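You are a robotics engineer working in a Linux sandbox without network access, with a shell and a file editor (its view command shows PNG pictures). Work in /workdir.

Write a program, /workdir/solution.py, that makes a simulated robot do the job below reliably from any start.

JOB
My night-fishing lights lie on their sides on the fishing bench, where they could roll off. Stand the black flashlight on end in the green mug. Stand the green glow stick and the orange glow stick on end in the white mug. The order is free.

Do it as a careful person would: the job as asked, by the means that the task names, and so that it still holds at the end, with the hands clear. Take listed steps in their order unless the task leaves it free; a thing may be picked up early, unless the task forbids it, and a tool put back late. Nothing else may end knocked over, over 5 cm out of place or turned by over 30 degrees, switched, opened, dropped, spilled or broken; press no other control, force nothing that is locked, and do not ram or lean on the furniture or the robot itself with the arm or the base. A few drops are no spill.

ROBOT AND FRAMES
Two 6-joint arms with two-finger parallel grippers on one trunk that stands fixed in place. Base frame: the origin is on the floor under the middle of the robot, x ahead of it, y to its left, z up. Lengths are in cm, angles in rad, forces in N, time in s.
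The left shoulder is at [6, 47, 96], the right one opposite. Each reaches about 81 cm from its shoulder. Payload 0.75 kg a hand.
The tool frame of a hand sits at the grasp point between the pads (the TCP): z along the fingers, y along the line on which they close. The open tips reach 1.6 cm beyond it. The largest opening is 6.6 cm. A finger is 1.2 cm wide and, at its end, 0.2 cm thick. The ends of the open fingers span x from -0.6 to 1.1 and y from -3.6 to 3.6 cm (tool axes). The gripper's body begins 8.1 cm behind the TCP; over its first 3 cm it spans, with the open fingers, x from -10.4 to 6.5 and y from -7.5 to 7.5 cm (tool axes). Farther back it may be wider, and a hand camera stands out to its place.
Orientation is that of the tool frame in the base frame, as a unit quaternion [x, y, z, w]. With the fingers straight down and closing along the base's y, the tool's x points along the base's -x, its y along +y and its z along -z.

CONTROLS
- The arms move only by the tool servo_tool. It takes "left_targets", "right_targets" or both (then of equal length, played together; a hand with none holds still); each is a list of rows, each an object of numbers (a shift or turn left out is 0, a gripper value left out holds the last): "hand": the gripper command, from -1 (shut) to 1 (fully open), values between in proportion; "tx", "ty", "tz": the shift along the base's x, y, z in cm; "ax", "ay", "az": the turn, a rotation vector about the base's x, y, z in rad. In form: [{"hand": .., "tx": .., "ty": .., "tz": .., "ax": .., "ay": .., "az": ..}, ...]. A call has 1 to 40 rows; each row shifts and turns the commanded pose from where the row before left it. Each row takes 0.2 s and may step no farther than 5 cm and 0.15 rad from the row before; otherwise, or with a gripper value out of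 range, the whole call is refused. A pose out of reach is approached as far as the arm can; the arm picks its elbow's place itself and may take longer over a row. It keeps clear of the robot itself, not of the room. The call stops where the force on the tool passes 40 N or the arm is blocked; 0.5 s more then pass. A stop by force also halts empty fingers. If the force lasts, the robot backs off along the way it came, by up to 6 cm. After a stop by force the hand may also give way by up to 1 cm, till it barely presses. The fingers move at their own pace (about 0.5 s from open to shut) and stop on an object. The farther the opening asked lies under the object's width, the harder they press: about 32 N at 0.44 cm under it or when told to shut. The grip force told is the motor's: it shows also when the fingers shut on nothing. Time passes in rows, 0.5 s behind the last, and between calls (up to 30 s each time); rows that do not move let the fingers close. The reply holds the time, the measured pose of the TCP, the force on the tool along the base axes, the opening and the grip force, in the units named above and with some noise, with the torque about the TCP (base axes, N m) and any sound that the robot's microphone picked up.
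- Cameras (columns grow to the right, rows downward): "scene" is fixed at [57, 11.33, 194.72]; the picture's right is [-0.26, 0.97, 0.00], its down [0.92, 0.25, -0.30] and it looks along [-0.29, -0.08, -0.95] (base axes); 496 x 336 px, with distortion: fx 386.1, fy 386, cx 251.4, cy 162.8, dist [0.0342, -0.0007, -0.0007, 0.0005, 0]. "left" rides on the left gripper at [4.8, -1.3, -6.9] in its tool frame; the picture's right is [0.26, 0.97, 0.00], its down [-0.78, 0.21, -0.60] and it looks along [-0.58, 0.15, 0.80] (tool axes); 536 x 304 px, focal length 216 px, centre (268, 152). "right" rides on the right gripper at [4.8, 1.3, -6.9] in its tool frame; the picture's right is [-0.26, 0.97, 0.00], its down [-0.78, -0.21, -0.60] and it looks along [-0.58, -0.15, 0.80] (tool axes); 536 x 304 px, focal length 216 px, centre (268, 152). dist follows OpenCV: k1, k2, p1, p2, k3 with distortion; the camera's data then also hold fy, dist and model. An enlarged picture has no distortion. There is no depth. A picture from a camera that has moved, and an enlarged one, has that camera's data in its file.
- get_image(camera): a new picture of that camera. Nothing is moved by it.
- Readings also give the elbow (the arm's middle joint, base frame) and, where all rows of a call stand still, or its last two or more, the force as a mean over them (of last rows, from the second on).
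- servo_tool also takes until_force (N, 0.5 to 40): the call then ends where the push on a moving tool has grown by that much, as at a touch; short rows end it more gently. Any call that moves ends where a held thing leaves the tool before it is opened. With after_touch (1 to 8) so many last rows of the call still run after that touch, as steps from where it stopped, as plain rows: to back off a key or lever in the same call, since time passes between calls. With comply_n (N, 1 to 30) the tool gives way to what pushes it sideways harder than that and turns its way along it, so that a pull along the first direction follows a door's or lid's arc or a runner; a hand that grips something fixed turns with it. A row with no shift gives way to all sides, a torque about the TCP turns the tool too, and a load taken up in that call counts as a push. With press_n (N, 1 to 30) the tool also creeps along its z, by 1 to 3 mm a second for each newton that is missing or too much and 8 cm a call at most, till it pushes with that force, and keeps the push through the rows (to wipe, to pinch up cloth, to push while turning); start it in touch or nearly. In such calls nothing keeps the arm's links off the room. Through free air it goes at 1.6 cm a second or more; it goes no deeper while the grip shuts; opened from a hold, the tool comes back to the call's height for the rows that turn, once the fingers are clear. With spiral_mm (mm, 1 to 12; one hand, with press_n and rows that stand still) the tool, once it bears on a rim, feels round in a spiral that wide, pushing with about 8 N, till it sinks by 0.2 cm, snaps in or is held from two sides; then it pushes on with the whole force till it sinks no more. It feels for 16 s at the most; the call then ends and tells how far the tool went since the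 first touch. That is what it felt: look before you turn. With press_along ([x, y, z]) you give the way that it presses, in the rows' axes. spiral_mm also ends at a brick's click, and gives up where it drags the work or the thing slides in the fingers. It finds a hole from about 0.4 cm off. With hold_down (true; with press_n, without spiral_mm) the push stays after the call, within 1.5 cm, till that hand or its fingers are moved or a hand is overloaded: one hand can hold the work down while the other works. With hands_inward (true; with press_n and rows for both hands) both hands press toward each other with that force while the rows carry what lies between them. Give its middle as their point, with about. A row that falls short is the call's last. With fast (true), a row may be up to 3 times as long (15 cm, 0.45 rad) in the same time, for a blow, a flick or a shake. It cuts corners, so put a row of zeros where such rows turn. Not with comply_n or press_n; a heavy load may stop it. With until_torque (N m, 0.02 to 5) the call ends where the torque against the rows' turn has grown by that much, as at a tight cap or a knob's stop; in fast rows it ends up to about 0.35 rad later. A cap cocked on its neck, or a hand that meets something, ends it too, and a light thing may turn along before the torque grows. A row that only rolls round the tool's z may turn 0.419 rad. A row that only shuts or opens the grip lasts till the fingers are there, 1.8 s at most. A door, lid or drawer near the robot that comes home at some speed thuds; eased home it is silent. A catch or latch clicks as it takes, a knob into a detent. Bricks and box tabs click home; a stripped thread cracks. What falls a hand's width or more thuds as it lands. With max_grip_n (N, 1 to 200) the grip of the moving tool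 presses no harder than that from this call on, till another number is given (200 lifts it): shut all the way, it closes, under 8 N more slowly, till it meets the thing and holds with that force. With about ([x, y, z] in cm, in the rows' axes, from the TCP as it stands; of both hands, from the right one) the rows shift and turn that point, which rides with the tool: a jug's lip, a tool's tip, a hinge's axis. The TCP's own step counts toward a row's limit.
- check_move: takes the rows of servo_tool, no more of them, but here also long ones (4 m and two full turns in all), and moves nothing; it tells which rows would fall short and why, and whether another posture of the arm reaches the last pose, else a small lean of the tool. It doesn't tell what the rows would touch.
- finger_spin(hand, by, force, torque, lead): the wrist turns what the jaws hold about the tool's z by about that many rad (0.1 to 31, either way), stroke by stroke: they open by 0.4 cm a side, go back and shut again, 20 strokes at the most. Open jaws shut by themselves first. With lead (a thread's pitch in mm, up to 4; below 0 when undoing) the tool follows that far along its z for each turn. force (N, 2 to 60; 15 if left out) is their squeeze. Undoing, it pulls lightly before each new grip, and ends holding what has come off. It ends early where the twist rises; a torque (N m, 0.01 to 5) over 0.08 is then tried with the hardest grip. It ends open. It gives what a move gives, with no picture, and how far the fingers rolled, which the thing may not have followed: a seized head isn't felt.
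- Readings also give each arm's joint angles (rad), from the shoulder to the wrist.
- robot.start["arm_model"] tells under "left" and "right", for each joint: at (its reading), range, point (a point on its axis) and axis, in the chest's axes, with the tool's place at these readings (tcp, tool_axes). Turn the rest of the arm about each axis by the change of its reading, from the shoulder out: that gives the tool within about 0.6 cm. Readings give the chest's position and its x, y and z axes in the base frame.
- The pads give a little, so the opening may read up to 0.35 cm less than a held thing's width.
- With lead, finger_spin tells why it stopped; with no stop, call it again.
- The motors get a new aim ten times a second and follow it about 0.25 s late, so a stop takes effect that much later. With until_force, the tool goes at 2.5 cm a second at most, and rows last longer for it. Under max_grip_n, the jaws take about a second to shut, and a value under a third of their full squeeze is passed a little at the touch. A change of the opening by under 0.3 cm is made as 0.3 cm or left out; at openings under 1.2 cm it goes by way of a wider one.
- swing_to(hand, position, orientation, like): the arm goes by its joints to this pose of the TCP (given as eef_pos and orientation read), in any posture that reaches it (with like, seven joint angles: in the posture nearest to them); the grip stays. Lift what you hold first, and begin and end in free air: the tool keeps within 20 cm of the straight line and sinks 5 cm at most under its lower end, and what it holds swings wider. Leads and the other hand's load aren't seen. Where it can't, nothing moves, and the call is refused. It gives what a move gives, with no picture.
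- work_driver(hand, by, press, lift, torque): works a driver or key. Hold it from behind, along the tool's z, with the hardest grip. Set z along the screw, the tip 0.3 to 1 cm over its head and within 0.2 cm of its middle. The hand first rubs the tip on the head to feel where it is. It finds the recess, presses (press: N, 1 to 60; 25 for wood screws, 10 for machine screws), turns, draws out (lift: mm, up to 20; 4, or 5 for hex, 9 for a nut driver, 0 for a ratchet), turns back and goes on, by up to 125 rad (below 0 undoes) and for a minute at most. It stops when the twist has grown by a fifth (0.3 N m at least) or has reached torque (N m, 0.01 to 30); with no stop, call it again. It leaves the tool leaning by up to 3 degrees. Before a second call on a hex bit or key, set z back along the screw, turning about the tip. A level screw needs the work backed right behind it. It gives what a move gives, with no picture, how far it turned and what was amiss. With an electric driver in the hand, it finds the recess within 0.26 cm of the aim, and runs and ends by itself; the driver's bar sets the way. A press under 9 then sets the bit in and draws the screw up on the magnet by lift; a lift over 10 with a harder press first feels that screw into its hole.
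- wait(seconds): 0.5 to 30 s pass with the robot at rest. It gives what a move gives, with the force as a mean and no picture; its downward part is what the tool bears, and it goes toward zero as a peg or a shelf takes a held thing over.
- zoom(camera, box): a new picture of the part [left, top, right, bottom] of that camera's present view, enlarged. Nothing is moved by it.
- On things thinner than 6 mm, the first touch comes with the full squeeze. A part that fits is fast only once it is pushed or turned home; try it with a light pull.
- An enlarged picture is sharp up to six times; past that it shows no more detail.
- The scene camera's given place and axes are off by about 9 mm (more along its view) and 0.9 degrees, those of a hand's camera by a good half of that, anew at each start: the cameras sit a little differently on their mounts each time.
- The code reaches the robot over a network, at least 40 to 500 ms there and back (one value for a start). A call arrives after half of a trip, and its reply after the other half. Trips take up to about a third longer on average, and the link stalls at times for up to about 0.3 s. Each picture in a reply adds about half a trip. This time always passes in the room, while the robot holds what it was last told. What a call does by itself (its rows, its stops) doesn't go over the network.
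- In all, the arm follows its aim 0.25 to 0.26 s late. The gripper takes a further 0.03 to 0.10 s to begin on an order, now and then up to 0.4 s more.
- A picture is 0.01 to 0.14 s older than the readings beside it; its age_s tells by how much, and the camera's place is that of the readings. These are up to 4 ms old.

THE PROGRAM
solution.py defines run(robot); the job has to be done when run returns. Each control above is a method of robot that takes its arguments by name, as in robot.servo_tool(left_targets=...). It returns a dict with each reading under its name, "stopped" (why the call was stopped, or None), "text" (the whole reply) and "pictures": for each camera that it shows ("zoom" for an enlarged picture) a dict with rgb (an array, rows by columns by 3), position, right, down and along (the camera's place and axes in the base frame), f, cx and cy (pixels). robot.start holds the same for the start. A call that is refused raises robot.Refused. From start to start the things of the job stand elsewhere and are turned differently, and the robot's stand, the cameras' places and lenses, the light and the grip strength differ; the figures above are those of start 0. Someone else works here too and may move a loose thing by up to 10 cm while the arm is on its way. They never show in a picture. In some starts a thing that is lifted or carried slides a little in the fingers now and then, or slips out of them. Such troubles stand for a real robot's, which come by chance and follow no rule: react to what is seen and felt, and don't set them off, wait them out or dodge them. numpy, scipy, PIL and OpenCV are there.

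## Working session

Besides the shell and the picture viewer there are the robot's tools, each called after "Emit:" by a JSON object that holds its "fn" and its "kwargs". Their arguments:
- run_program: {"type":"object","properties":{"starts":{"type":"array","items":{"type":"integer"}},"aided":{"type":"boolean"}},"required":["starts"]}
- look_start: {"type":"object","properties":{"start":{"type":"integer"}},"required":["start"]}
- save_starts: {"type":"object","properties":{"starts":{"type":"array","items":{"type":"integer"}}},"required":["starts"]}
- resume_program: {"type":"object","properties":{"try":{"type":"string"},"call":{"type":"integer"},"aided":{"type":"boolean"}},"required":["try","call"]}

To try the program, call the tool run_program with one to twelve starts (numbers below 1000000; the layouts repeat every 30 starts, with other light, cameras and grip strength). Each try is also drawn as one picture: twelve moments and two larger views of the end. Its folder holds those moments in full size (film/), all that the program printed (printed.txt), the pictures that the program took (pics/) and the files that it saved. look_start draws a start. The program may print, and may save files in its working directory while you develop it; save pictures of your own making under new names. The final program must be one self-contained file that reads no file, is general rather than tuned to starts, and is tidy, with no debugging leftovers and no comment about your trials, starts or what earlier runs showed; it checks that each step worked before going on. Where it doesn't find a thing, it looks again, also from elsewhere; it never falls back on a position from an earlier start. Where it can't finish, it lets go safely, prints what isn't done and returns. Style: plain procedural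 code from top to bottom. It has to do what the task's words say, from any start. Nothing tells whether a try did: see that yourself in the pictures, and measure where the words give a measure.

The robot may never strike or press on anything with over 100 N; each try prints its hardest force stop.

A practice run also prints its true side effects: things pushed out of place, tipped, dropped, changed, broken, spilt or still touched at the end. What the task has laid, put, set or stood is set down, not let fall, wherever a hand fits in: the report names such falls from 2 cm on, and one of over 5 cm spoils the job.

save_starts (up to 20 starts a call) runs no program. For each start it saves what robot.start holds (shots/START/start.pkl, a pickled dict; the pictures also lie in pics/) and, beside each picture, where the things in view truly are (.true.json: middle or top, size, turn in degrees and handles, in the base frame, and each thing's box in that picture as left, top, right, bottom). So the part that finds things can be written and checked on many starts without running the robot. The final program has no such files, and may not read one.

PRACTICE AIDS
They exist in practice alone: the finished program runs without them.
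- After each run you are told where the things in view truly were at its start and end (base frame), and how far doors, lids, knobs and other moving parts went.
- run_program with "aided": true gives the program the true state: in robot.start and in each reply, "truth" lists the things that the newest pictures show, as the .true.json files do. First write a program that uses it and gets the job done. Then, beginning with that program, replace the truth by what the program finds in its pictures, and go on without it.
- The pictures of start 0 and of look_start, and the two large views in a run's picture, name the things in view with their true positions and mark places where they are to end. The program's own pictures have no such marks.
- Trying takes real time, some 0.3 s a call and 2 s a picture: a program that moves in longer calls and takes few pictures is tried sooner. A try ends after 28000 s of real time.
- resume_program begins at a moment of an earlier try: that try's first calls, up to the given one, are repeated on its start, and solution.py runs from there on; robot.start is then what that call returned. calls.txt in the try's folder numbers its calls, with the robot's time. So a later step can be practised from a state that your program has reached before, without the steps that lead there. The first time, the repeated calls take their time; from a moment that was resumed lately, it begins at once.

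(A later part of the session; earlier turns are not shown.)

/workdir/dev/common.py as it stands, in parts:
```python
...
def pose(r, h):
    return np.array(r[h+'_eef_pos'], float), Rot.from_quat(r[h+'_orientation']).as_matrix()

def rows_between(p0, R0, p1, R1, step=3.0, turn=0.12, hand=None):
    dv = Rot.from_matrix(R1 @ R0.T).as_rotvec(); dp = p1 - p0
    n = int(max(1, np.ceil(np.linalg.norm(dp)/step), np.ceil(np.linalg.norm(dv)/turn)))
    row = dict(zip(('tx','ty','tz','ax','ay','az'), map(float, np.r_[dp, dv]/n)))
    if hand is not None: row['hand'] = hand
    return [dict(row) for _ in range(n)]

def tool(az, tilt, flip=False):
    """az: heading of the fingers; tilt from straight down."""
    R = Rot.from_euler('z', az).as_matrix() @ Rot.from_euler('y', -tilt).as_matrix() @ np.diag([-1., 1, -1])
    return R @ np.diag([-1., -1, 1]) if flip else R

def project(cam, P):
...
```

View /workdir/dev/v.png

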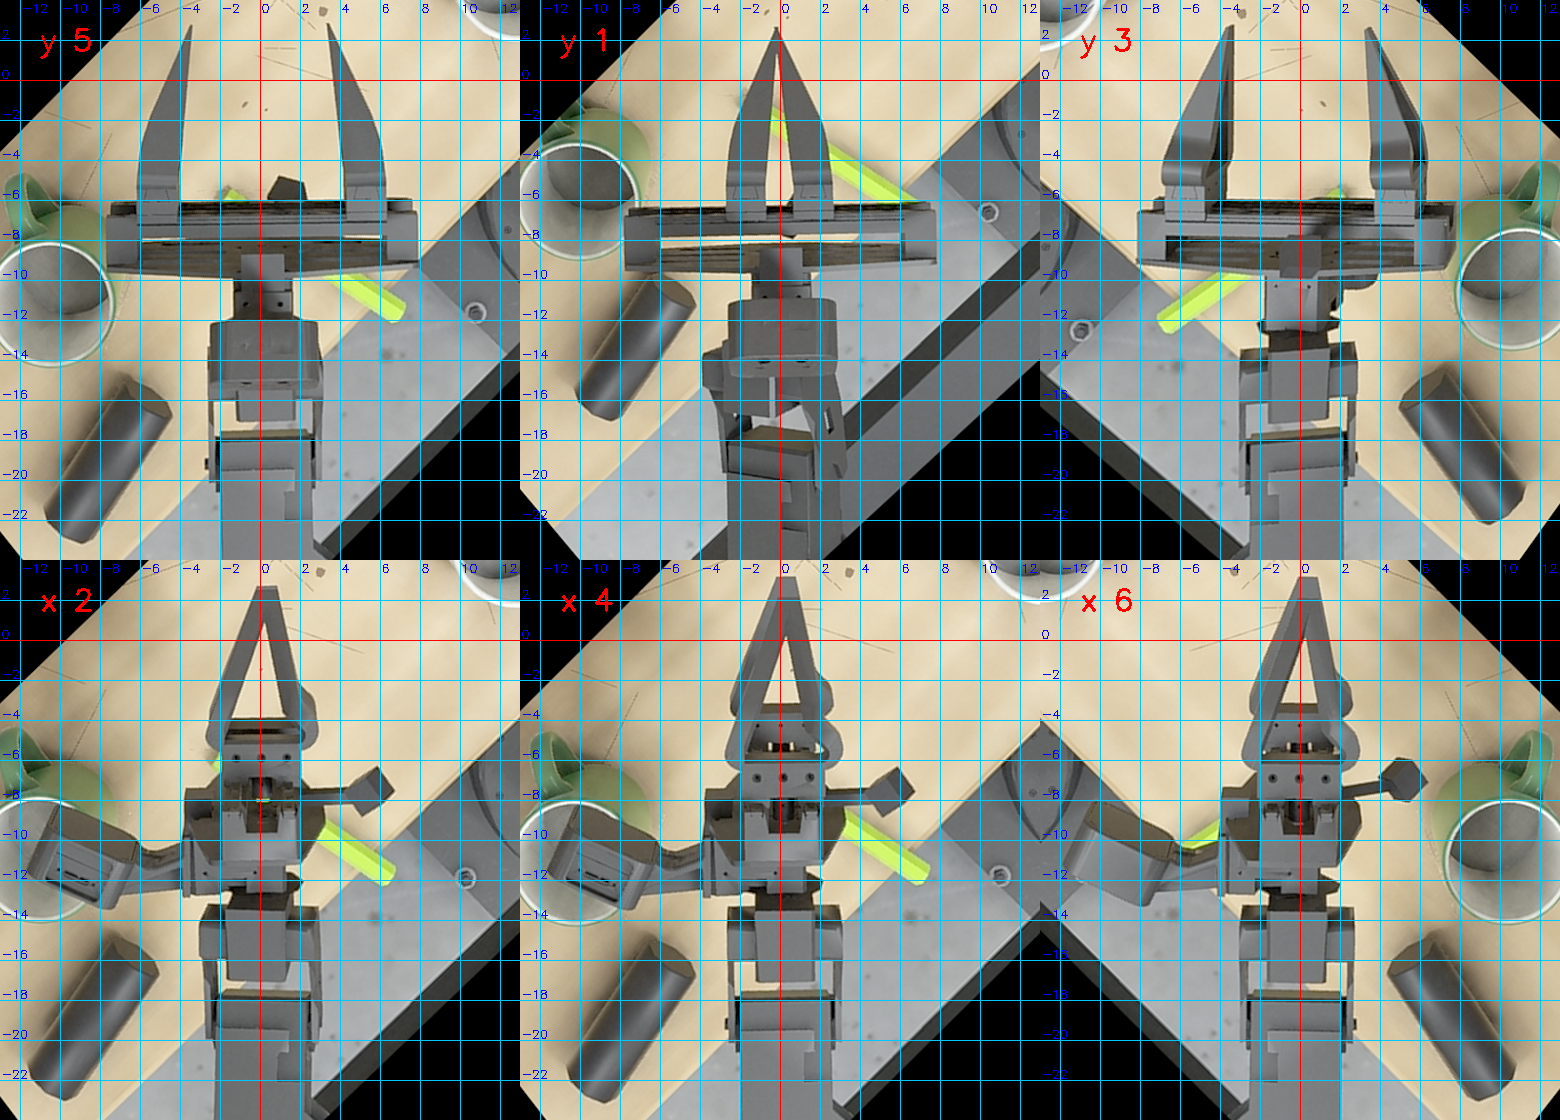

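```bash
cd /workdir
cat > dev/kin.py <<'E'
SIDE = {'right': 1, 'left': -1}
LO = np.array([-3.054,-1.815,0.035,-3.054,-1.832,-3.054]); HI = np.array([3.054,1.221,3.106,3.054,2.199,3.054])
def rz(a): return Rot.from_rotvec([0,0,a]).as_matrix()
def ry(a): return Rot.from_rotvec([0,a,0]).as_matrix()
def joints(r,h): return np.delete(np.array(r[h+'_joint angles']),2)
def fk(h,q):
    s=SIDE[h]; S=np.array([6,-47*s,96.]); B=rz(s*q[0])
    F=B@ry(q[1]+q[2]); R=F@rz(s*q[3])@ry(q[4])@rz(s*q[5])
    return S+30.59*(B@ry(q[1]+0.1974))[:,2]+30*F[:,2]+20*R[:,2],R
def ik(h,p,R):
    s=SIDE[h]; w=p-20*R[:,2]-np.array([6,-47*s,96.]); d=np.linalg.norm(w)
    c=(d*d-30.59**2-900)/(2*30.59*30)
    if abs(c)>1: return None
    e=np.arccos(c); a=np.arctan2(np.hypot(w[0],w[1]),w[2])-np.arctan2(30*np.sin(e),30.59+30*c)
    b=np.arctan2(w[1],w[0]); W=(rz(b)@ry(a+e)).T@R
    return np.array([s*b,a-0.1974,e+0.1974,s*np.arctan2(W[1,2],W[0,2]),np.arccos(W[2,2]),s*np.arctan2(W[2,1],-W[2,0])])
E
cat > dev/exp3.py <<'E'
LOG=[]
def run(robot):
    st = {'r': robot.start}
    cmd={h:pose(robot.start,h) for h in SIDE}
    def send(h,rows,**k):
        for i in range(0,len(rows),40):
            st['r']=robot.servo_tool(**{h+'_targets':rows[i:i+40]},**k)
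        p,R=cmd[h]
        for w in rows:
            p=p+[w.get(k,0) for k in('tx','ty','tz')]; R=Rot.from_rotvec([w.get(k,0) for k in('ax','ay','az')]).as_matrix()@R
        cmd[h]=(p,R); LOG.append(('move',h,cmd[h],st['r']))
    def err(h,p,R):
        p1,R1=pose(st['r'],h); qc=ik(h,*cmd[h])
        print('  err',np.round(p1-p,2),np.round(np.degrees(Rot.from_matrix(R1@R.T).as_rotvec()),1),'lag',np.round(1000*(qc-joints(st['r'],h))).astype(int) if qc is not None else None,st['r']['stopped'] or '')
    def swing(h,p,R):
        q0=joints(st['r'],h); q1=ik(h,np.array(p,float),R); print(h,p,np.round(q1,2))
        n=int(np.ceil(np.abs(q1-q0).max()/0.1))+1
        P=[fk(h,q0+(q1-q0)*t) for t in np.linspace(0,1,n+1)]
        send(h,sum([rows_between(*a,*b,step=4.5,turn=.14) for a,b in zip(P,P[1:])],[])); err(h,p,R)
    def line(h,p,R,n=1):
        for _ in range(n):
            send(h,rows_between(*pose(st['r'],h),np.array(p,float),R,step=1.5)); err(h,p,R)
    def pic(h): LOG.append(('img',h,st['r'],robot.get_image(camera=h)))
    T=robot.start['truth']
    swing('right',[36,-28,114],tool(0.6,0.3)); line('right',[36,-28,114],tool(0.6,0.3),4); pic('right')
    line('right',[36,-28,106],tool(0.6,0.3),1); line('right',[36,-28,103],tool(0.6,0.3),4); pic('right')
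    swing('right',[38,-34,104],tool(1.7,0.1)); line('right',[38,-34,104],tool(1.7,0.1),4); pic('right')
    swing('right',[39,-33,100],tool(1.7,0.7)); pic('right')
    line('right',[39,-32,96],tool(1.7,0.7),4); pic('right')
    line('right',[39,-32,114],tool(1.7,0.7))
    for az,th in ((1.2,.8),(1.0,1.05),(1.4,1.05)):
        swing('right',[49,-27,112],tool(az,th,True)); line('right',[49,-27,112],tool(az,th,True),4); pic('right')
    swing('right',[44,2,114],tool(1.35,1.0,True)); line('right',[44,2,114],tool(1.35,1.0,True),3); pic('right')
    swing('right',[30,-45,114],tool(0,0.5))
    swing('left',[38,20,106],tool(-0.3,0.2)); line('left',[38,20,106],tool(-0.3,0.2),3); pic('left')
    swing('left',[35,18,97],tool(-0.26,0.5)); line('left',[35,18,97],tool(-0.26,0.5),3); pic('left')
    line('left',[35,18,114],tool(-0.26,0.5))
    swing('left',[46,6,114],tool(-1.3,1.0,True)); line('left',[46,6,114],tool(-1.3,1.0,True),3); pic('left')
    pickle.dump(LOG, open('log.pkl','wb'))
E
cat dev/common.py dev/kin.py dev/exp3.py > solution.py; python3 - <<'E'
import sys; sys.path.insert(0,'/workdir')
from solution import *
L=pickle.load(open('/workdir/runs/004_start23/log.pkl','rb'))
for t,s,r in L[:8:2]:
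  for h in SIDE:
    p,R=fk(h,joints(s,h)); p1,R1=pose(s,h); print(np.round(p-p1,2),np.round(Rot.from_matrix(R@R1.T).as_rotvec(),3), np.round(ik(h,p1,R1)-joints(s,h),3))
for h,p,R in [('right',[49,-27,112],tool(a,t,True)) for a,t in ((1.2,.8),(1.0,1.05),(1.4,1.05))]+[('right',[44,2,114],tool(1.35,1.0,True)),('left',[46,6,114],tool(-1.3,1.0,True)),('right',[36,-28,114],tool(0.6,0.3)),('right',[38,-34,104],tool(1.7,0.1)),('left',[38,20,106],tool(-0.3,0.2))]: print(np.round(ik(h,np.array(p,float),R),2))
E
```

```text
[0.03 0.04 0.01] [-0.002 -0.    -0.001] [-0.001 -0.002  0.003  0.11  -0.    -0.109]
[ 0.04 -0.01 -0.01] [ 0.    -0.001 -0.001] [-0.    -0.001  0.     0.     0.001  0.001]
[ 0.03  0.05 -0.02] [-0.001 -0.     0.002] [ 0.000e+00 -2.000e-03  2.000e-03 -3.133e+00  5.210e-01 -3.149e+00]
[ 0.05  0.   -0.02] [ 0.    -0.001 -0.001] [ 0.    -0.001  0.     0.     0.001  0.001]
[0.03 0.02 0.08] [ 0.001 -0.001  0.   ] [ 0.000e+00 -1.000e-03  3.000e-03  3.144e+00  5.140e-01 -3.145e+00]
[ 0.01  0.   -0.02] [ 0.     0.001 -0.001] [ 0.    -0.001  0.     0.    -0.001  0.001]
[0.04 0.01 0.03] [ 0.    -0.002 -0.   ] [ 0.000e+00 -1.000e-03  2.000e-03  3.143e+00  4.990e-01  3.141e+00]
[ 0.06  0.01 -0.06] [ 0.     0.003 -0.001] [ 0.    -0.003  0.001  0.    -0.001  0.001]
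[0.17 0.08 1.47 0.72 1.2  1.98]
[ 0.16 -0.05  1.77  1.01  0.87  1.84]
[0.07 0.15 1.52 1.06 1.31 1.61]
[0.76 0.41 1.03 0.64 0.89 2.35]
[0.61 0.25 1.28 0.76 0.9  2.19]
[ 0.56 -0.19  1.54  0.01  1.49 -0.04]
[ 0.33 -0.06  1.71  0.1   1.47 -1.38]
[ 0.74  0.08  1.49 -0.09  1.39  0.45]
```

Emit:
{"fn": "run_program", "kwargs": {"starts": [0], "aided": true}}

```text
start 0: the program ran to its end; ended at 82 s after 66 calls; force stops 0; side effects: none; picture: runs/005_start0/film.png
truly, at the start (base frame, cm): flashlight middle [39.4, -29.0, 90.0], turned 99.0 degrees; mug middle [51.1, -28.0, 92.7], turned -100.0 degrees; glow stick middle [46.9, -14.5, 88.7], turned -133.0 degrees; mug middle [46.5, 4.5, 92.7], turned 171.0 degrees; glow stick middle [40.2, 16.4, 88.7], turned 165.0 degrees; aerator switch middle [49.4, 32.5, 98.5], turned to -0.0 degrees (shut 0.0, open 50.0); minnow pail middle [63.1, 32.0, 96.0], turned -90.0 degrees; ice maker start button middle [62.1, -26.0, 94.0], slid to -0.0 (shut 0.0, open 0.4); morel mushroom middle [47.3, -46.8, 89.3], turned 164.0 degrees; ice maker lid middle [72.7, -19.8, 109.4], turned to -0.0 degrees (shut 0.0, open 100.0)
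truly, at the end (base frame, cm): flashlight middle [41.5, -34.3, 89.8], turned 103.0 degrees; mug middle [51.1, -28.0, 92.7], turned -100.0 degrees; glow stick middle [46.9, -14.5, 88.7], turned -133.0 degrees; mug middle [46.5, 4.5, 92.7], turned 171.0 degrees; glow stick middle [40.2, 16.4, 88.7], turned 165.0 degrees; aerator switch middle [49.4, 32.5, 98.5], turned to -0.0 degrees (shut 0.0, open 50.0); morel mushroom middle [47.3, -46.8, 89.3], turned 164.0 degrees; morel mushroom middle [47.2, -51.9, 89.3], turned 172.0 degrees; minnow pail middle [63.1, 32.0, 96.0], turned -90.0 degrees; ice maker lid middle [72.7, -19.8, 109.4], turned to -0.0 degrees (shut 0.0, open 100.0); morel mushroom middle [58.2, -42.1, 89.3], turned -176.0 degrees; morel mushroom middle [58.3, -47.2, 89.3], turned -163.0 degrees; morel mushroom middle [58.2, -51.9, 89.3], turned 172.0 degrees; ice maker start button middle [62.1, -26.0, 94.0], slid to -0.0 (shut 0.0, open 0.4); ice maker middle [73.0, -19.8, 98.2], turned -90.0 degrees
truly, parts that move: aerator switch turns from 0 (shut) to 50 (open) degrees: -0 at the start, -0 to -0 on the way, -0 at the end; ice maker start button slides from 0 (shut) to 4 (open) mm: -0 at the start, -0 to -0 on the way, -0 at the end; ice maker lid turns from 0 (shut) to 100 (open) degrees: -0 at the start, -0 to -0 on the way, -0 at the end; camp cabinet third drawer slides from 0 (shut) to 392 (open) mm: 0 at the start, 0 to 0 on the way, 0 at the end
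 0.19 -0.24] [-0.   0.2  0.2] lag [ -6 -30   0  28  -4 -27] 
right [49, -27, 112] [ 0.16 -0.05  1.77  1.01  0.87  1.84]
  err [-0.14  0.11  0.73] [-0.4 -1.  -0.1] lag [ -9 -20  12  43  -3 -42] 
  err [-0.11 -0.2   0.69] [-0.  -0.9 -0.3] lag [ -5  -8  16  44  -1 -42] 
  err [-0.17 -0.15  0.45] [ 0.1 -0.6 -0.3] lag [ -2   6  11  41   0 -40] 
  err [-0.19  0.02  0.06] [ 0.1 -0.   0.1] lag [ -3  11   7  44   1 -44] 
  err [-0.07  0.07 -0.37] [0.  0.7 0.3] lag [ -4   6   2  41  -5 -41] 
right [49, -27, 112] [0.07 0.15 1.52 1.06 1.31 1.61]
  err [-0.03 -0.06  0.06] [ 0.   0.2 -0.5] lag [ -3  14  -7  29   9 -31] 
  err [-0.07 -0.03  0.03] [ 0.1  0.4 -0.1] lag [ -3  14  -9  27   5 -33] 
  err [ 0.03 -0.02  0.08] [ 0.1 -0.2  0.4] lag [ -2  10  -4  25   0 -28] 
  err [ 0.22 -0.04  0.08] [ 0.  -0.6 -0. ] lag [  0   7   2  23   3 -20] 
  err [ 0.18 -0.03  0.07] [ 0.1  0.  -0.1] lag [  1   3   9  22   3 -22] 
right [44, 2, 114] [0.76 0.41 1.03 0.64 0.89 2.35]
  err [-0.08 -0.04 -0.58] [-1.   0.6  0.4] lag [  0  -8  16  37 -32 -35] 
  err [ 0.11  0.12 -0.37] [-0.5  0.1 -0.2] lag [ -3 -17  21  49 -31 -45] 
  err [ 0.11  0.25 -0.19] [ 0.2  0.2 -0.2] lag [ -6 -24  25  51 -22 -49] 
  err [-0.04  0.28 -0.58] [-0.   0.4  0.3] lag [ -9 -32  17  40 -16 -42] 
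right [30, -45, 114] [ 0.14 -0.68  1.97 -0.07  1.36  0.14]
  err [ 0.04 -0.39  2.05] [0.4 2.8 1.2] lag [ 19 -14  19 -23  -8  18] 
left [38, 20, 106] [ 0.74  0.08  1.49 -0.09  1.39  0.45]
  err [-0.19  0.28  0.29] [-0.4 -0.3  0.4] lag [ 1 10 -5  1 -3 -4] 
  err [-0.09 -0.07 -0.46] [ 0.4  0.1 -0.1] lag [ -2   8 -18   5   5  -6] 
  err [-0.03 -0.17 -0.23] [ 0.4  0.  -0.1] lag [ -6   3 -18   7   7  -8] 
  err [ 0.02 -0.07 -0.12] [ 0.4  0.1 -0.1] lag [-11  -3 -12  12   3 -10] 
left [35, 18, 97] [ 0.93 -0.02  1.99 -0.42  0.82  0.91]
  err [ 0.18  0.21 -0.45] [0.4 0.7 0.2] lag [  0 -22   0   0  -8  -2] 
  err [-0.1  -0.03 -0.12] [ 0.2 -0.  -0.4] lag [ -4 -24  -4   4  -4  -5] 
  err [-0.08 -0.03 -0.04] [ 0.  -0.2 -0.3] lag [ -6 -22  -7   7  -2  -6] 
  err [-0.08  0.01 -0.05] [-0.1  0.1 -0.1] lag [ -8 -21 -12  10   2  -9] 
  err [ 0.22 -0.21  0.65] [-1.  -0.7  0.2] lag [ -5  -3 -13   4   7  -5] 
left [46, 6, 114] [0.61 0.25 1.28 0.76 0.9  2.19]
  err [-0.22  0.14 -0.18] [ 2.   0.8 -0.1] lag [ -6  -7   7  28 -21 -17] 
  err [ 0.17 -0.1   0.5 ] [-0.3  0.1  0.2] lag [ -3 -12  27  33 -29 -33] 
  err [ 0.18 -0.03 -0.38] [-0.3  0.4  0.2] lag [ -3 -18  22  26 -22 -30] 
  err [ 0.24  0.01 -0.45] [0.  0.2 0.3] lag [  0 -25  13  17 -14 -20]
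```

```bash
cd /workdir; head -42 runs/005_start0/printed.txt; python3 - <<'E'
import pickle,cv2,numpy as np
L=pickle.load(open('runs/005_start0/log.pkl','rb'))
ims=[]
for e in L:
    if e[0]=='img':
        ims.append(e[3]['pictures'][e[1]]['rgb'][:,:,::-1])
        print([ (t['centre'],t['yaw'],t['size'],t['foot_top_z']) for t in e[3]['truth'] if t['name']=='flashlight'])
cv2.imwrite('dev/v.png',np.vstack([np.hstack(ims[i*3:i*3+3]) for i in range(4)]))
E
```

```text
right [36, -28, 114] [ 0.56 -0.19  1.54  0.01  1.49 -0.04]
  err [-0.02  0.06 -0.39] [-0.1  1.3  0. ] lag [  6 -13   4 -13 -10   4] 
  err [ 0.09 -0.11 -0.12] [ 0.   0.2 -0. ] lag [ 14 -16   3 -18 -10   9] 
  err [ 0.1  -0.12 -0.09] [-0.1 -0.1 -0.1] lag [ 17 -15   1 -17  -8  15] 
  err [-0.05  0.05 -0.05] [-0.  -0.   0.1] lag [ 14 -15  -2 -14  -5  11] 
  err [-0.1   0.02 -0.05] [-0.2  0.   0.1] lag [ 11 -14  -5 -13  -5  11] 
  err [-0.09 -0.02  0.44] [ 0.4 -0.3  0. ] lag [ 11 -10   5 -18 -10  16] 
  err [-0.15 -0.14  0.57] [ 0.3 -0.7 -0. ] lag [ 12   8   3 -19 -13  19] 
  err [-0.11 -0.02  0.24] [ 0.4 -0.5 -0.1] lag [ 10  18   0 -18 -10  17] 
  err [-0.07  0.01 -0.13] [ 0.1  0.  -0. ] lag [  9  18  -6 -18  -4  14] 
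  err [-0.14 -0.03 -0.31] [-0.3  0.5 -0. ] lag [  9  17 -12 -19  -4  13] 
right [38, -34, 104] [ 0.33 -0.06  1.71  0.1   1.47 -1.38]
  err [-0.02  0.06 -0.05] [0.5 0.7 0. ] lag [  9  -2   2 -14 -26   7] 
  err [ 0.06 -0.12 -0.07] [0.  0.5 0.2] lag [ 14  -8   9 -17 -34  13] 
  err [ 0.11 -0.01 -0.09] [0.  0.2 0.2] lag [ 17 -14  14 -19 -37  20] 
  err [ 0.2   0.02 -0.07] [-0.1 -0.1 -0.3] lag [ 17 -20  17 -19 -33  17] 
  err [ 0.12  0.13 -0.11] [-0.1  0.  -0.3] lag [ 15 -25  19 -16 -30  10] 
right [39, -33, 100] [ 0.04  0.02  1.91  0.72  1.36 -1.88]
  err [-0.29  0.03  0.76] [-0.  -0.8 -0.1] lag [  4  -6  22   5 -39  -7] 
  err [-0.04 -0.26  0.08] [ 0.2 -0.3 -0.4] lag [ 13   4  13   7 -35  -4] 
  err [-0.18  0.07 -0.2 ] [0.  0.  0.1] lag [ 12   4   3   3 -33   4] 
  err [-0.19  0.06 -0.23] [-0.1  0.1  0.1] lag [ 10   3  -4   2 -27   7] 
  err [0.1  0.07 0.02] [-0.2  0.2  0.1] lag [  7  -1   2   5 -29   3] 
  err [ 0.63 -0.09 -0.83] [-0.2  1.4 -0.3] lag [  9 -30  10  -4 -29   0] 
right [49, -27, 112] [0.17 0.08 1.47 0.72 1.2  1.98]
  err [-0.45 -0.17  0.68] [-1.   1.   2.1] lag [  1   4   4  28 -14 -13] 
  err [ 0.27 -0.04 -0.13] [ 0.1  0.5 -0.2] lag [  4  -6  14  29 -19 -23] 
  err [ 0.18  0.08 -0.62] [-0.   0.8 -0.4] lag [  2 -17  11  29 -14 -28] 
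  err [ 0.12  0.16 -0.72] [-0.   0.8 -0.1] lag [ -2 -27   2  29  -4 -30] 
  err [-0.01  0.19 -0.24] [-0.   0.2  0.2] lag [ -6 -30   0  28  -4 -27] 
right [49, -27, 112] [ 0.16 -0.05  1.77  1.01  0.87  1.84]
  err [-0.14  0.11  0.73] [-0.4 -1.  -0.1] lag [ -9 -20  12  43  -3 -42] 
  err [-0.11 -0.2   0.69] [-0.  -0.9 -0.3] lag [ -5  -8  16  44  -1 -42] 
  err [-0.17 -0.15  0.45] [ 0.1 -0.6 -0.3] lag [ -2   6  11  41   0 -40] 
  err [-0.19  0.02  0.06] [ 0.1 -0.   0.1] lag [ -3  11   7  44   1 -44] 
  err [-0.07  0.07 -0.37] [0.  0.7 0.3] lag [ -4   6   2  41  -5 -41] 
right [49, -27, 112] [0.07 0.15 1.52 1.06 1.31 1.61]
  err [-0.03 -0.06  0.06] [ 0.   0.2 -0.5] lag [ -3  14  -7  29   9 -31] 
  err [-0.07 -0.03  0.03] [ 0.1  0.4 -0.1] lag [ -3  14  -9  27   5 -33] 
  err [ 0.03 -0.02  0.08] [ 0.1 -0.2  0.4] lag [ -2  10  -4  25   0 -28] 
  err [ 0.22 -0.04  0.08] [ 0.  -0.6 -0. ] lag [  0   7   2  23   3 -20] 
  err [ 0.18 -0.03  0.07] [ 0.1  0.  -0.1] lag [  1   3   9  22   3 -22] 
[([39.4, -29.0, 90.0], 99.0, [10.0, 4.0, 4.0], [88.0, 92.0])]
[([39.4, -29.0, 90.0], 99.0, [10.0, 4.0, 4.0], [88.0, 92.0])]
[([39.4, -29.0, 90.0], 99.0, [10.0, 4.0, 4.0], [88.0, 92.0])]
[([39.4, -29.0, 90.0], 99.0, [10.0, 4.0, 4.0], [88.0, 92.0])]
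[([41.5, -34.3, 89.8], 103.0, [10.0, 4.0, 4.0], [87.2, 92.5])]
[([41.5, -34.3, 89.8], 103.0, [10.0, 4.0, 4.0], [87.2, 92.5])]
[([41.5, -34.3, 89.8], 103.0, [10.0, 4.0, 4.0], [87.2, 92.5])]
[([41.5, -34.3, 89.8], 103.0, [10.0, 4.0, 4.0], [87.2, 92.5])]
[([41.5, -34.3, 89.8], 103.0, [10.0, 4.0, 4.0], [87.2, 92.5])]
[([41.5, -34.3, 89.8], 103.0, [10.0, 4.0, 4.0], [87.2, 92.5])]
[([41.5, -34.3, 89.8], 103.0, [10.0, 4.0, 4.0], [87.2, 92.5])]
[([41.5, -34.3, 89.8], 103.0, [10.0, 4.0, 4.0], [87.2, 92.5])]
```

View /workdir/dev/v.png

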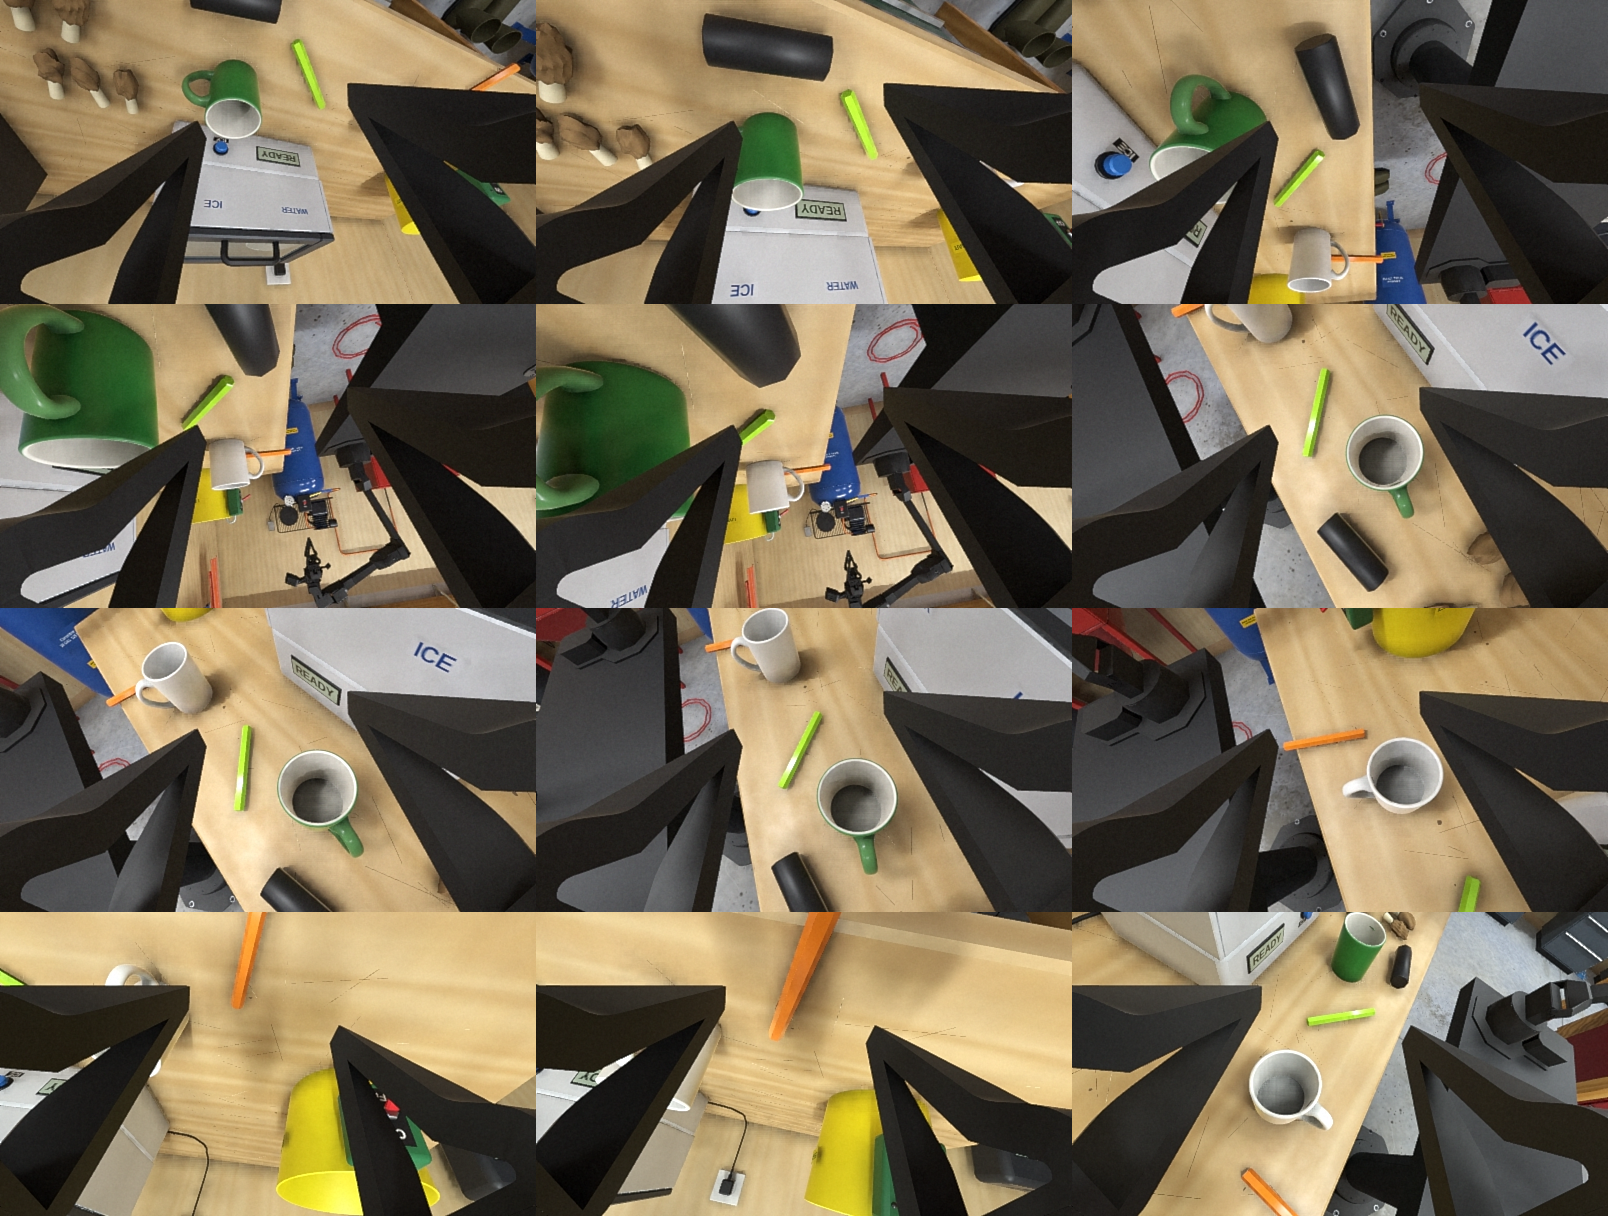

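```bash
cd /workdir
cat > dev/truecam.py <<'E'
import pickle, sys, numpy as np
sys.path.insert(0,'/workdir/dev')
from common import *
from scipy.optimize import least_squares
def verts(t):
    c=np.array(t['centre'],float); a=np.radians(t['yaw']); u=np.array([np.cos(a),np.sin(a),0]); v=np.array([-u[1],u[0],0]); w=np.array([0,0,1.])
    if t['name']=='mug':
        c=c-1.9*u; k=np.linspace(0,2*np.pi,48)[:,None]; ring=3.9*(np.cos(k)*u+np.sin(k)*v)
        k=np.linspace(-1.5,1.5,15)[:,None]; h=c+(3.9+3.8*np.cos(k))*u+(0.5+3.5*np.sin(k))*w
        return np.vstack([c*[1,1,0]+ring+88*w,c*[1,1,0]+ring+97.5*w,h+.5*v,h-.5*v])
    if abs(t.get('tilt',0))>5 and t['centre'][2]>90.2: return None
    if t['name']=='flashlight': n,r,L,o=8,2,5,(0 if c[2]>89.95 else np.pi/8)
    elif t['name']=='glow stick': n,r,L,o=6,.8,7,0
    else: return None
    k=(np.arange(n)*2*np.pi/n+o)[:,None]; ring=r*(np.cos(k)*v+np.sin(k)*w)
    return np.vstack([c+ring+L*u,c+ring-L*u])
def moved(cam,x):
    R=Rot.from_rotvec(x[3:]).as_matrix(); c=dict(cam); c['position']=cam['position']+x[:3]
    for k in('right','down','along'): c[k]=R@cam[k]
    return c
def truecam(cam,truth):
    H,W=cam['rgb'].shape[:2]
    it=[(verts(t),np.array(t['box'],float)) for t in truth if 'yaw' in t and 'box' in t and t['name'] in('mug','flashlight','glow stick') and verts(t) is not None]
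    it=[(V,b) for V,b in it if b[0]>2 and b[1]>2 and b[2]<W-3 and b[3]<H-3]
    def res(x):
        c=moved(cam,x); o=[x[:3]/1.0,x[3:]/0.08]
        for V,b in it:
            uv=project(c,V); o.append((np.r_[uv.min(0),uv.max(0)]-b-[0,0,0.5,0.5])/0.7)
        return np.concatenate(o)
    x=np.zeros(6)
    for s in(20,6,2,1): s_=least_squares(res,x,loss='cauchy',f_scale=s,x_scale=[1,1,1,.05,.05,.05]); x=s_.x
    r=res(x)[6:]
    sd=np.sqrt(np.diag(np.linalg.inv(s_.jac.T@s_.jac+1e-9*np.eye(6))))
    return x,int((abs(r)<2).sum()),len(r),sd
if __name__=='__main__':
    np.set_printoptions(precision=1,suppress=True,linewidth=200)
    L=pickle.load(open(sys.argv[1],'rb'))
    for e in L:
        if e[0]!='img': continue
        h=e[1]; cam=e[3]['pictures'][h]; p,R=pose(e[2],h)
        x,n,m,sd=truecam(cam,e[3]['truth'])
        dR=Rot.from_rotvec(x[3:]).as_matrix(); tcp=cam['position']+x[:3]+dR@(p-cam['position'])-p
        print(h,np.delete(e[2][h+'_joint angles'],2),n,m,'cam',x[:3],'rot',np.degrees(x[3:]),'tool',np.degrees(R.T@x[3:]),'tcp',tcp,'sd',round(sd[:3].max(),1))
E
python3 dev/truecam.py runs/005_start0/log.pkl; python3 - <<'E'
import sys,json; sys.path.insert(0,'/workdir/dev')
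from truecam import *
np.set_printoptions(precision=1,suppress=True,linewidth=200)
for s in range(0,24):
    d=pickle.load(open(f'/workdir/shots/{s}/start.pkl','rb'))
    for h in('right',):
        cam=d['pictures'][h]; T=json.load(open(f'/workdir/shots/{s}/pics/000_{h}.true.json'))['things']; p,R=pose(d,h)
        x,n,m,sd=truecam(cam,T)
        dR=Rot.from_rotvec(x[3:]).as_matrix(); tcp=cam['position']+x[:3]+dR@(p-cam['position'])-p
        if n>=10: print(s,h,n,m,'cam',x[:3],'rot',np.degrees(x[3:]),'tcp',tcp,'sd',round(sd[:3].max(),1))
E
```

```text
right [ 0.6 -0.2  1.5  0.   1.5 -0. ] 0 0 cam [0. 0. 0.] rot [0. 0. 0.] tool [0. 0. 0.] tcp [0. 0. 0.] sd 1.0
right [ 0.6 -0.2  1.9  0.   1.1 -0. ] 0 0 cam [0. 0. 0.] rot [0. 0. 0.] tool [0. 0. 0.] tcp [0. 0. 0.] sd 1.0
right [ 0.3 -0.1  1.7  0.1  1.5 -1.4] 0 0 cam [0. 0. 0.] rot [0. 0. 0.] tool [0. 0. 0.] tcp [0. 0. 0.] sd 1.0
right [ 0.  -0.   1.9  0.7  1.4 -1.9] 0 0 cam [0. 0. 0.] rot [0. 0. 0.] tool [0. 0. 0.] tcp [0. 0. 0.] sd 1.0
right [ 0.1  0.1  2.   0.7  1.2 -1.9] 0 0 cam [0. 0. 0.] rot [0. 0. 0.] tool [0. 0. 0.] tcp [0. 0. 0.] sd 1.0
right [0.2 0.1 1.5 0.7 1.2 2. ] 0 0 cam [0. 0. 0.] rot [0. 0. 0.] tool [0. 0. 0.] tcp [0. 0. 0.] sd 1.0
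right [ 0.2 -0.   1.8  1.   0.9  1.8] 0 0 cam [0. 0. 0.] rot [0. 0. 0.] tool [0. 0. 0.] tcp [0. 0. 0.] sd 1.0
right [0.1 0.2 1.5 1.1 1.3 1.6] 0 0 cam [0. 0. 0.] rot [0. 0. 0.] tool [0. 0. 0.] tcp [0. 0. 0.] sd 1.0
right [0.8 0.4 1.  0.7 0.9 2.3] 0 0 cam [0. 0. 0.] rot [0. 0. 0.] tool [0. 0. 0.] tcp [ 0. -0.  0.] sd 1.0
left [ 0.7  0.1  1.5 -0.1  1.4  0.4] 0 0 cam [0. 0. 0.] rot [0. 0. 0.] tool [0. 0. 0.] tcp [0. 0. 0.] sd 1.0
left [ 0.9 -0.   2.  -0.4  0.8  0.9] 0 0 cam [0. 0. 0.] rot [0. 0. 0.] tool [0. 0. 0.] tcp [0. 0. 0.] sd 1.0
left [0.6 0.3 1.3 0.8 0.9 2.2] 0 0 cam [0. 0. 0.] rot [0. 0. 0.] tool [0. 0. 0.] tcp [0. 0. 0.] sd 1.0
0 right 13 16 cam [ 1.  -2.9  1.3] rot [3.4 1.4 2. ] tcp [ 0.9 -2.3  1.1] sd 0.8
1 right 13 16 cam [-1.7  0.3  0.3] rot [ 0.8 -2.9  1. ] tcp [-1.3  0.5  0.5] sd 0.7
2 right 10 16 cam [ 0.3 -6.3  1. ] rot [ 8.7 -0.5  4.2] tcp [ 0.4 -4.9  1. ] sd 0.8
3 right 12 16 cam [ 0.3 -0.6 -0.8] rot [3.8 2.1 0.3] tcp [ 0.  -0.1 -1. ] sd 0.5
4 right 12 12 cam [ 1.3 -0.6 -0.4] rot [-2.4  0.   0.3] tcp [ 1.3 -0.9 -0.4] sd 0.8
5 right 11 12 cam [-0.3  0.1 -0.2] rot [-1.1  0.3  2.7] tcp [-0.3  0.2 -0.2] sd 0.9
7 right 12 12 cam [ 2.  -0.3  0.1] rot [0.3 3.5 1.5] tcp [ 1.6 -0.2 -0.2] sd 0.8
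10 right 12 12 cam [-0.2 -0.3  0. ] rot [ 0.2 -0.7 -1.8] tcp [-0.2 -0.4  0.1] sd 0.6
11 right 11 12 cam [-0.7  1.1  0.3] rot [-1.6 -0.9  1.9] tcp [-0.5  1.1  0.4] sd 0.8
12 right 11 12 cam [ 1.3 -0.4  0.3] rot [ 1.7  3.  -2.6] tcp [ 0.9 -0.4 -0. ] sd 0.6
13 right 14 16 cam [ 0.4 -0.3  1.5] rot [ 0.3  4.5 -3.2] tcp [-0.3 -0.5  1.1] sd 0.7
14 right 11 12 cam [ 0.3 -0.1 -1.7] rot [-0.9  0.4 -0.2] tcp [ 0.3 -0.2 -1.7] sd 0.5
15 right 12 12 cam [ 0.1 -0.   0.7] rot [1.6 3.6 0.3] tcp [-0.4  0.2  0.3] sd 0.8
16 right 13 16 cam [0.7 0.2 0.1] rot [1.8 3.  2.6] tcp [ 0.3  0.6 -0.2] sd 0.7
17 right 11 12 cam [ 0.4  1.2 -0.3] rot [-1.4 -2.2 -2.8] tcp [ 0.6  0.8 -0.1] sd 0.8
19 right 12 12 cam [0.3 0.2 0.7] rot [2.2 2.1 0.7] tcp [0.1 0.6 0.5] sd 0.7
20 right 12 12 cam [ 0.7  0.3 -0.3] rot [-1.5  1.2 -0.2] tcp [ 0.6  0.2 -0.3] sd 0.9
21 right 15 16 cam [ 0.3 -0.1 -0.3] rot [-1.1 -0.8 -0.7] tcp [ 0.4 -0.3 -0.2] sd 0.6
22 right 11 16 cam [ 1.3 -4.7  1.6] rot [5.4 0.4 4.5] tcp [ 1.3 -3.7  1.5] sd 0.8
```

```bash
cd /workdir; python3 - <<'E'
import sys,json; sys.path.insert(0,'/workdir/dev')
from truecam import *
import cv2
L=pickle.load(open('runs/005_start0/log.pkl','rb'))
print([e for e in L if e[0]=='img'][5][3]['truth'][0])
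for s in range(0,40):
    d=pickle.load(open(f'/workdir/shots/{s}/start.pkl','rb'))
    line=[]
    for h in('scene','right'):
        cam=d['pictures'][h]; T=json.load(open(f'/workdir/shots/{s}/pics/000_{h}.true.json'))['things']; im=cam['rgb'].astype(float)
        hsv=cv2.cvtColor(cam['rgb'],cv2.COLOR_RGB2HSV); m=(hsv[...,0]>8)&(hsv[...,0]<32)&(hsv[...,1]>30)&(hsv[...,2]>110)
        o='T%s'%np.median(im[m],0).astype(int)
        st=sorted([t for t in T if t['name']=='glow stick'],key=lambda t:t['centre'][1])
        for t in st[:2 if h=='scene' else 1]+[t for t in T if t['name']=='flashlight']:
            b=t['box']; px=im[max(b[1],0):b[3],max(b[0],0):b[2]].reshape(-1,3)
            if len(px)<20: continue
            k=(px[:,2]+10)/(px[:,:2].max(1)+10) if t['name']!='flashlight' else px.sum(1)
            o+=' %s'%np.median(px[np.argsort(k)[:max(10,len(px)//(10 if t['name']!='flashlight' else 2))]],0).astype(int)
        line.append(o.replace('  ',' ').replace('[ ','['))
    if s%2==0 or s<14: print(s,' | '.join(line))
E
```

```text
{'name': 'flashlight', 'centre': [41.5, -34.3, 89.8], 'size': [10.0, 4.0, 4.0], 'yaw': 103.0, 'tilt': 23, 'foot_top_z': [87.2, 92.5]}
0 T[195 165 119] [177 224 59] [222 133 50] [34 31 28] | T[187 157 112] [168 217 52] [44 41 38]
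1 T[184 157 108] [158 205 53] [220 129 46] [42 38 34] | T[172 144 102] [151 195 45] [42 39 35]
2 T[206 173 121] [187 232 61] [238 139 50] [38 34 29] | T[196 165 115] [168 210 48] [39 38 35]
3 T[174 147 103] [146 186 48] [210 122 37] [36 34 32] | T[158 130 92] [144 184 40] [30 28 27]
4 T[165 141 96] [157 200 61] [199 118 41] [43 39 33] | T[220 179 126] [190 232 55] [56 50 44]
5 T[194 162 107] [182 232 56] [226 134 48] [42 39 32] | T[179 155 111] [168 224 51] [40 39 36]
6 T[201 167 111] [195 241 72] [252 154 53] [49 43 37] | T[183 159 115] [177 238 57] [46 45 41]
7 T[192 166 114] [142 182 46] [205 125 47] [41 37 28] | T[186 168 123] [156 219 46] [37 39 39]Traceback (most recent call last):
  File "<stdin>", line 15, in <module>
KeyError: 'box'
```

```bash
cd /workdir; python3 - <<'E'
import sys,json; sys.path.insert(0,'/workdir/dev')
from truecam import *
import cv2
for s in range(8,40):
    d=pickle.load(open(f'/workdir/shots/{s}/start.pkl','rb'))
    line=[]
    for h in('scene','right'):
        cam=d['pictures'][h]; T=[t for t in json.load(open(f'/workdir/shots/{s}/pics/000_{h}.true.json'))['things'] if 'box' in t]; im=cam['rgb'].astype(float)
        hsv=cv2.cvtColor(cam['rgb'],cv2.COLOR_RGB2HSV); m=(hsv[...,0]>8)&(hsv[...,0]<32)&(hsv[...,1]>30)&(hsv[...,2]>110)
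        o='T%s'%np.median(im[m],0).astype(int)
        st=sorted([t for t in T if t['name']=='glow stick'],key=lambda t:t['centre'][1])
        for t in st[:2 if h=='scene' else 1]+[t for t in T if t['name']=='flashlight']:
            b=t['box']; px=im[max(b[1],0):b[3],max(b[0],0):b[2]].reshape(-1,3)
            if len(px)<20: continue
            k=(px[:,2]+10)/(px[:,:2].max(1)+10) if t['name']!='flashlight' else px.sum(1)
            o+=' %s'%np.median(px[np.argsort(k)[:max(10,len(px)//(10 if t['name']!='flashlight' else 2))]],0).astype(int)
        line.append(o.replace('  ',' ').replace('[ ','['))
    print(s,' | '.join(line))
E
```

```text
8 T[196 162 111] [153 178 49] [166 89 25] [39 33 26] | T[223 190 133] [47 42 35]
9 T[183 158 114] [131 171 47] [211 124 40] [43 42 40] | T[183 157 114] [118 162 25] [38 37 35]
10 T[174 148 100] [138 181 46] [203 124 42] [34 31 28] | T[187 157 112] [130 168 38] [39 37 34]
11 T[203 173 126] [163 211 53] [233 138 50] [42 38 33] | T[170 148 107] [123 164 28] [34 31 27]
12 T[255 254 179] [250 254 93] [233 152 53] [91 84 67] | T[205 173 121] [193 244 67] [55 53 47]
13 T[199 162 110] [181 214 64] [227 128 46] [47 39 30] | T[195 170 123] [168 228 50] [47 46 41]
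14 T[195 167 119] [167 211 60] [215 121 41] [45 41 34] | T[175 155 111] [122 171 34] [29 29 25]
15 T[180 152 102] [176 222 60] [216 134 48] [38 36 32] | T[187 157 108] [170 220 45] [41 39 35]
16 T[187 161 116] [136 179 44] [166 87 25] [41 37 31] | T[176 148 101] [154 199 42] [32 28 23]
17 T[187 149 105] [172 202 56] [213 111 37] [46 38 33] | T[214 187 134] [192 251 62] [43 41 38]
18 T[194 163 114] [124 159 41] [212 116 31] [39 36 30] | T[185 152 106] [46 43 39]
19 T[191 159 110] [161 196 59] [197 105 31] [49 44 35] | T[186 159 113] [157 206 55] [45 43 39]
20 T[186 159 112] [178 228 59] [219 128 38] [49 47 41] | T[205 170 119] [195 247 57] [47 44 40]
21 T[214 180 129] [181 226 59] [234 144 55] [47 42 35] | T[254 231 163] [241 253 86] [66 63 58]
22 T[198 166 121] [160 199 49] [225 136 53] [40 35 28] | T[187 157 109] [132 175 28] [35 32 29]
23 T[205 181 130] [168 218 55] [217 128 45] [48 44 37] | T[181 154 110] [152 198 42] [39 36 32]
24 T[188 156 106] [157 199 48] [178 93 29] [46 42 34] | T[200 170 119] [174 224 62] [45 42 39]
25 T[225 192 141] [166 213 51] [235 142 55] [52 47 42] | T[187 154 111] [165 205 54] [36 31 26]
26 T[186 157 107] [187 236 64] [223 133 45] [46 42 34] | T[221 185 128] [194 247 51] [48 41 35]
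27 T[191 159 113] [159 202 53] [206 113 36] [51 46 42] | T[175 147 103] [148 196 41] [37 35 32]
28 T[187 166 126] [169 213 67] [210 133 53] [42 40 34] | T[207 168 118] [165 207 39] [42 36 32]
29 T[194 167 117] [163 210 56] [224 132 45] [46 43 41] | T[161 139 98] [137 182 45] [30 29 29]
30 T[206 177 129] [189 244 64] [231 139 52] [55 51 44] | T[189 155 111] [163 205 49] [44 40 37]
31 T[190 165 120] [156 203 46] [158 82 18] [38 37 34] | T[192 164 117] [172 223 57] [45 43 40]
32 T[191 165 112] [184 240 67] [212 129 44] [41 40 34] | T[187 155 107] [172 219 52] [45 42 37]
33 T[195 168 115] [176 225 65] [196 115 40] [40 38 36] | T[204 172 120] [173 221 52] [40 37 36]
34 T[183 158 113] [142 189 50] [228 136 47] [42 40 34] | T[185 155 111] [162 210 50] [41 37 35]
35 T[192 163 116] [144 183 47] [228 134 50] [39 35 31] | T[187 162 117] [180 238 55] [40 39 36]
36 T[181 153 103] [176 222 66] [230 139 48] [42 39 31] | T[173 147 103] [165 215 49] [42 40 35]
37 T[213 186 137] [138 180 46] [239 144 53] [38 36 30] | T[184 153 106] [156 199 39] [39 35 33]
38 T[208 179 129] [181 228 66] [223 128 45] [44 41 36] | T[179 151 105]
39 T[191 162 112] [98 131 21] [235 141 46] [39 37 33] | T[197 169 123] [42 33 20]
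```

```bash
cd /workdir
python3 - <<'E'
import sys,json; sys.path.insert(0,'/workdir/dev')
from truecam import *
import cv2
def F(w,s):
    return np.array([[sx*hx,s*(w/2+y),z] for hx,ys,z in[(.55,(0,.2),1.6),(2.0,(.3,2.2),-3.2)] for y in ys for sx in(-1,1)])
def draw(cam,p,R,w,K=2):
    im=cam['rgb'][30:230,140:440]; im=(255*(im/255.)**0.55).astype(np.uint8)[:,:,::-1]; im=cv2.resize(im,None,fx=K*.85,fy=K*.85,interpolation=cv2.INTER_CUBIC)
    for s in(-1,1):
        uv=(project(cam,p+F(w,s)@R.T)-[140,30])*K*.85
        cv2.polylines(im,[cv2.convexHull(uv.astype(np.int32))],True,(0,0,255),1)
    return im
o=[]
L=pickle.load(open('runs/004_start23/log.pkl','rb'))
for t,s,r in [L[7],L[9],L[11]]:
    o.append(draw(r['pictures']['right'],*pose(s,'right'),s['right_width']))
for s,h in[(3,'right'),(9,'right'),(10,'right'),(3,'left'),(9,'left'),(10,'left')]:
    d=pickle.load(open(f'/workdir/shots/{s}/start.pkl','rb')); o.append(draw(d['pictures'][h],*pose(d,h),6.6))
cv2.imwrite('dev/v.png',np.vstack([np.hstack(o[i*3:i*3+3]) for i in range(3)]))
z=L[12][2]['pictures']['zoom']; print(z['rgb'].shape,z['f'],z['cx'],z['cy'])
p,R=pose(L[12][1],'right'); print(R.T@(z['position']-p), R.T@z['right'],R.T@z['down'],R.T@z['along'])
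E
```

```text
(304, 536, 3) 643.5 202.5 306.8
[ 4.80001238  1.15528266 -7.04074592] [-2.55949466e-01  9.66686601e-01  1.61014920e-04] [-0.77589912 -0.20531164 -0.5965742 ] [-0.57667094 -0.15280761  0.80259769]
```

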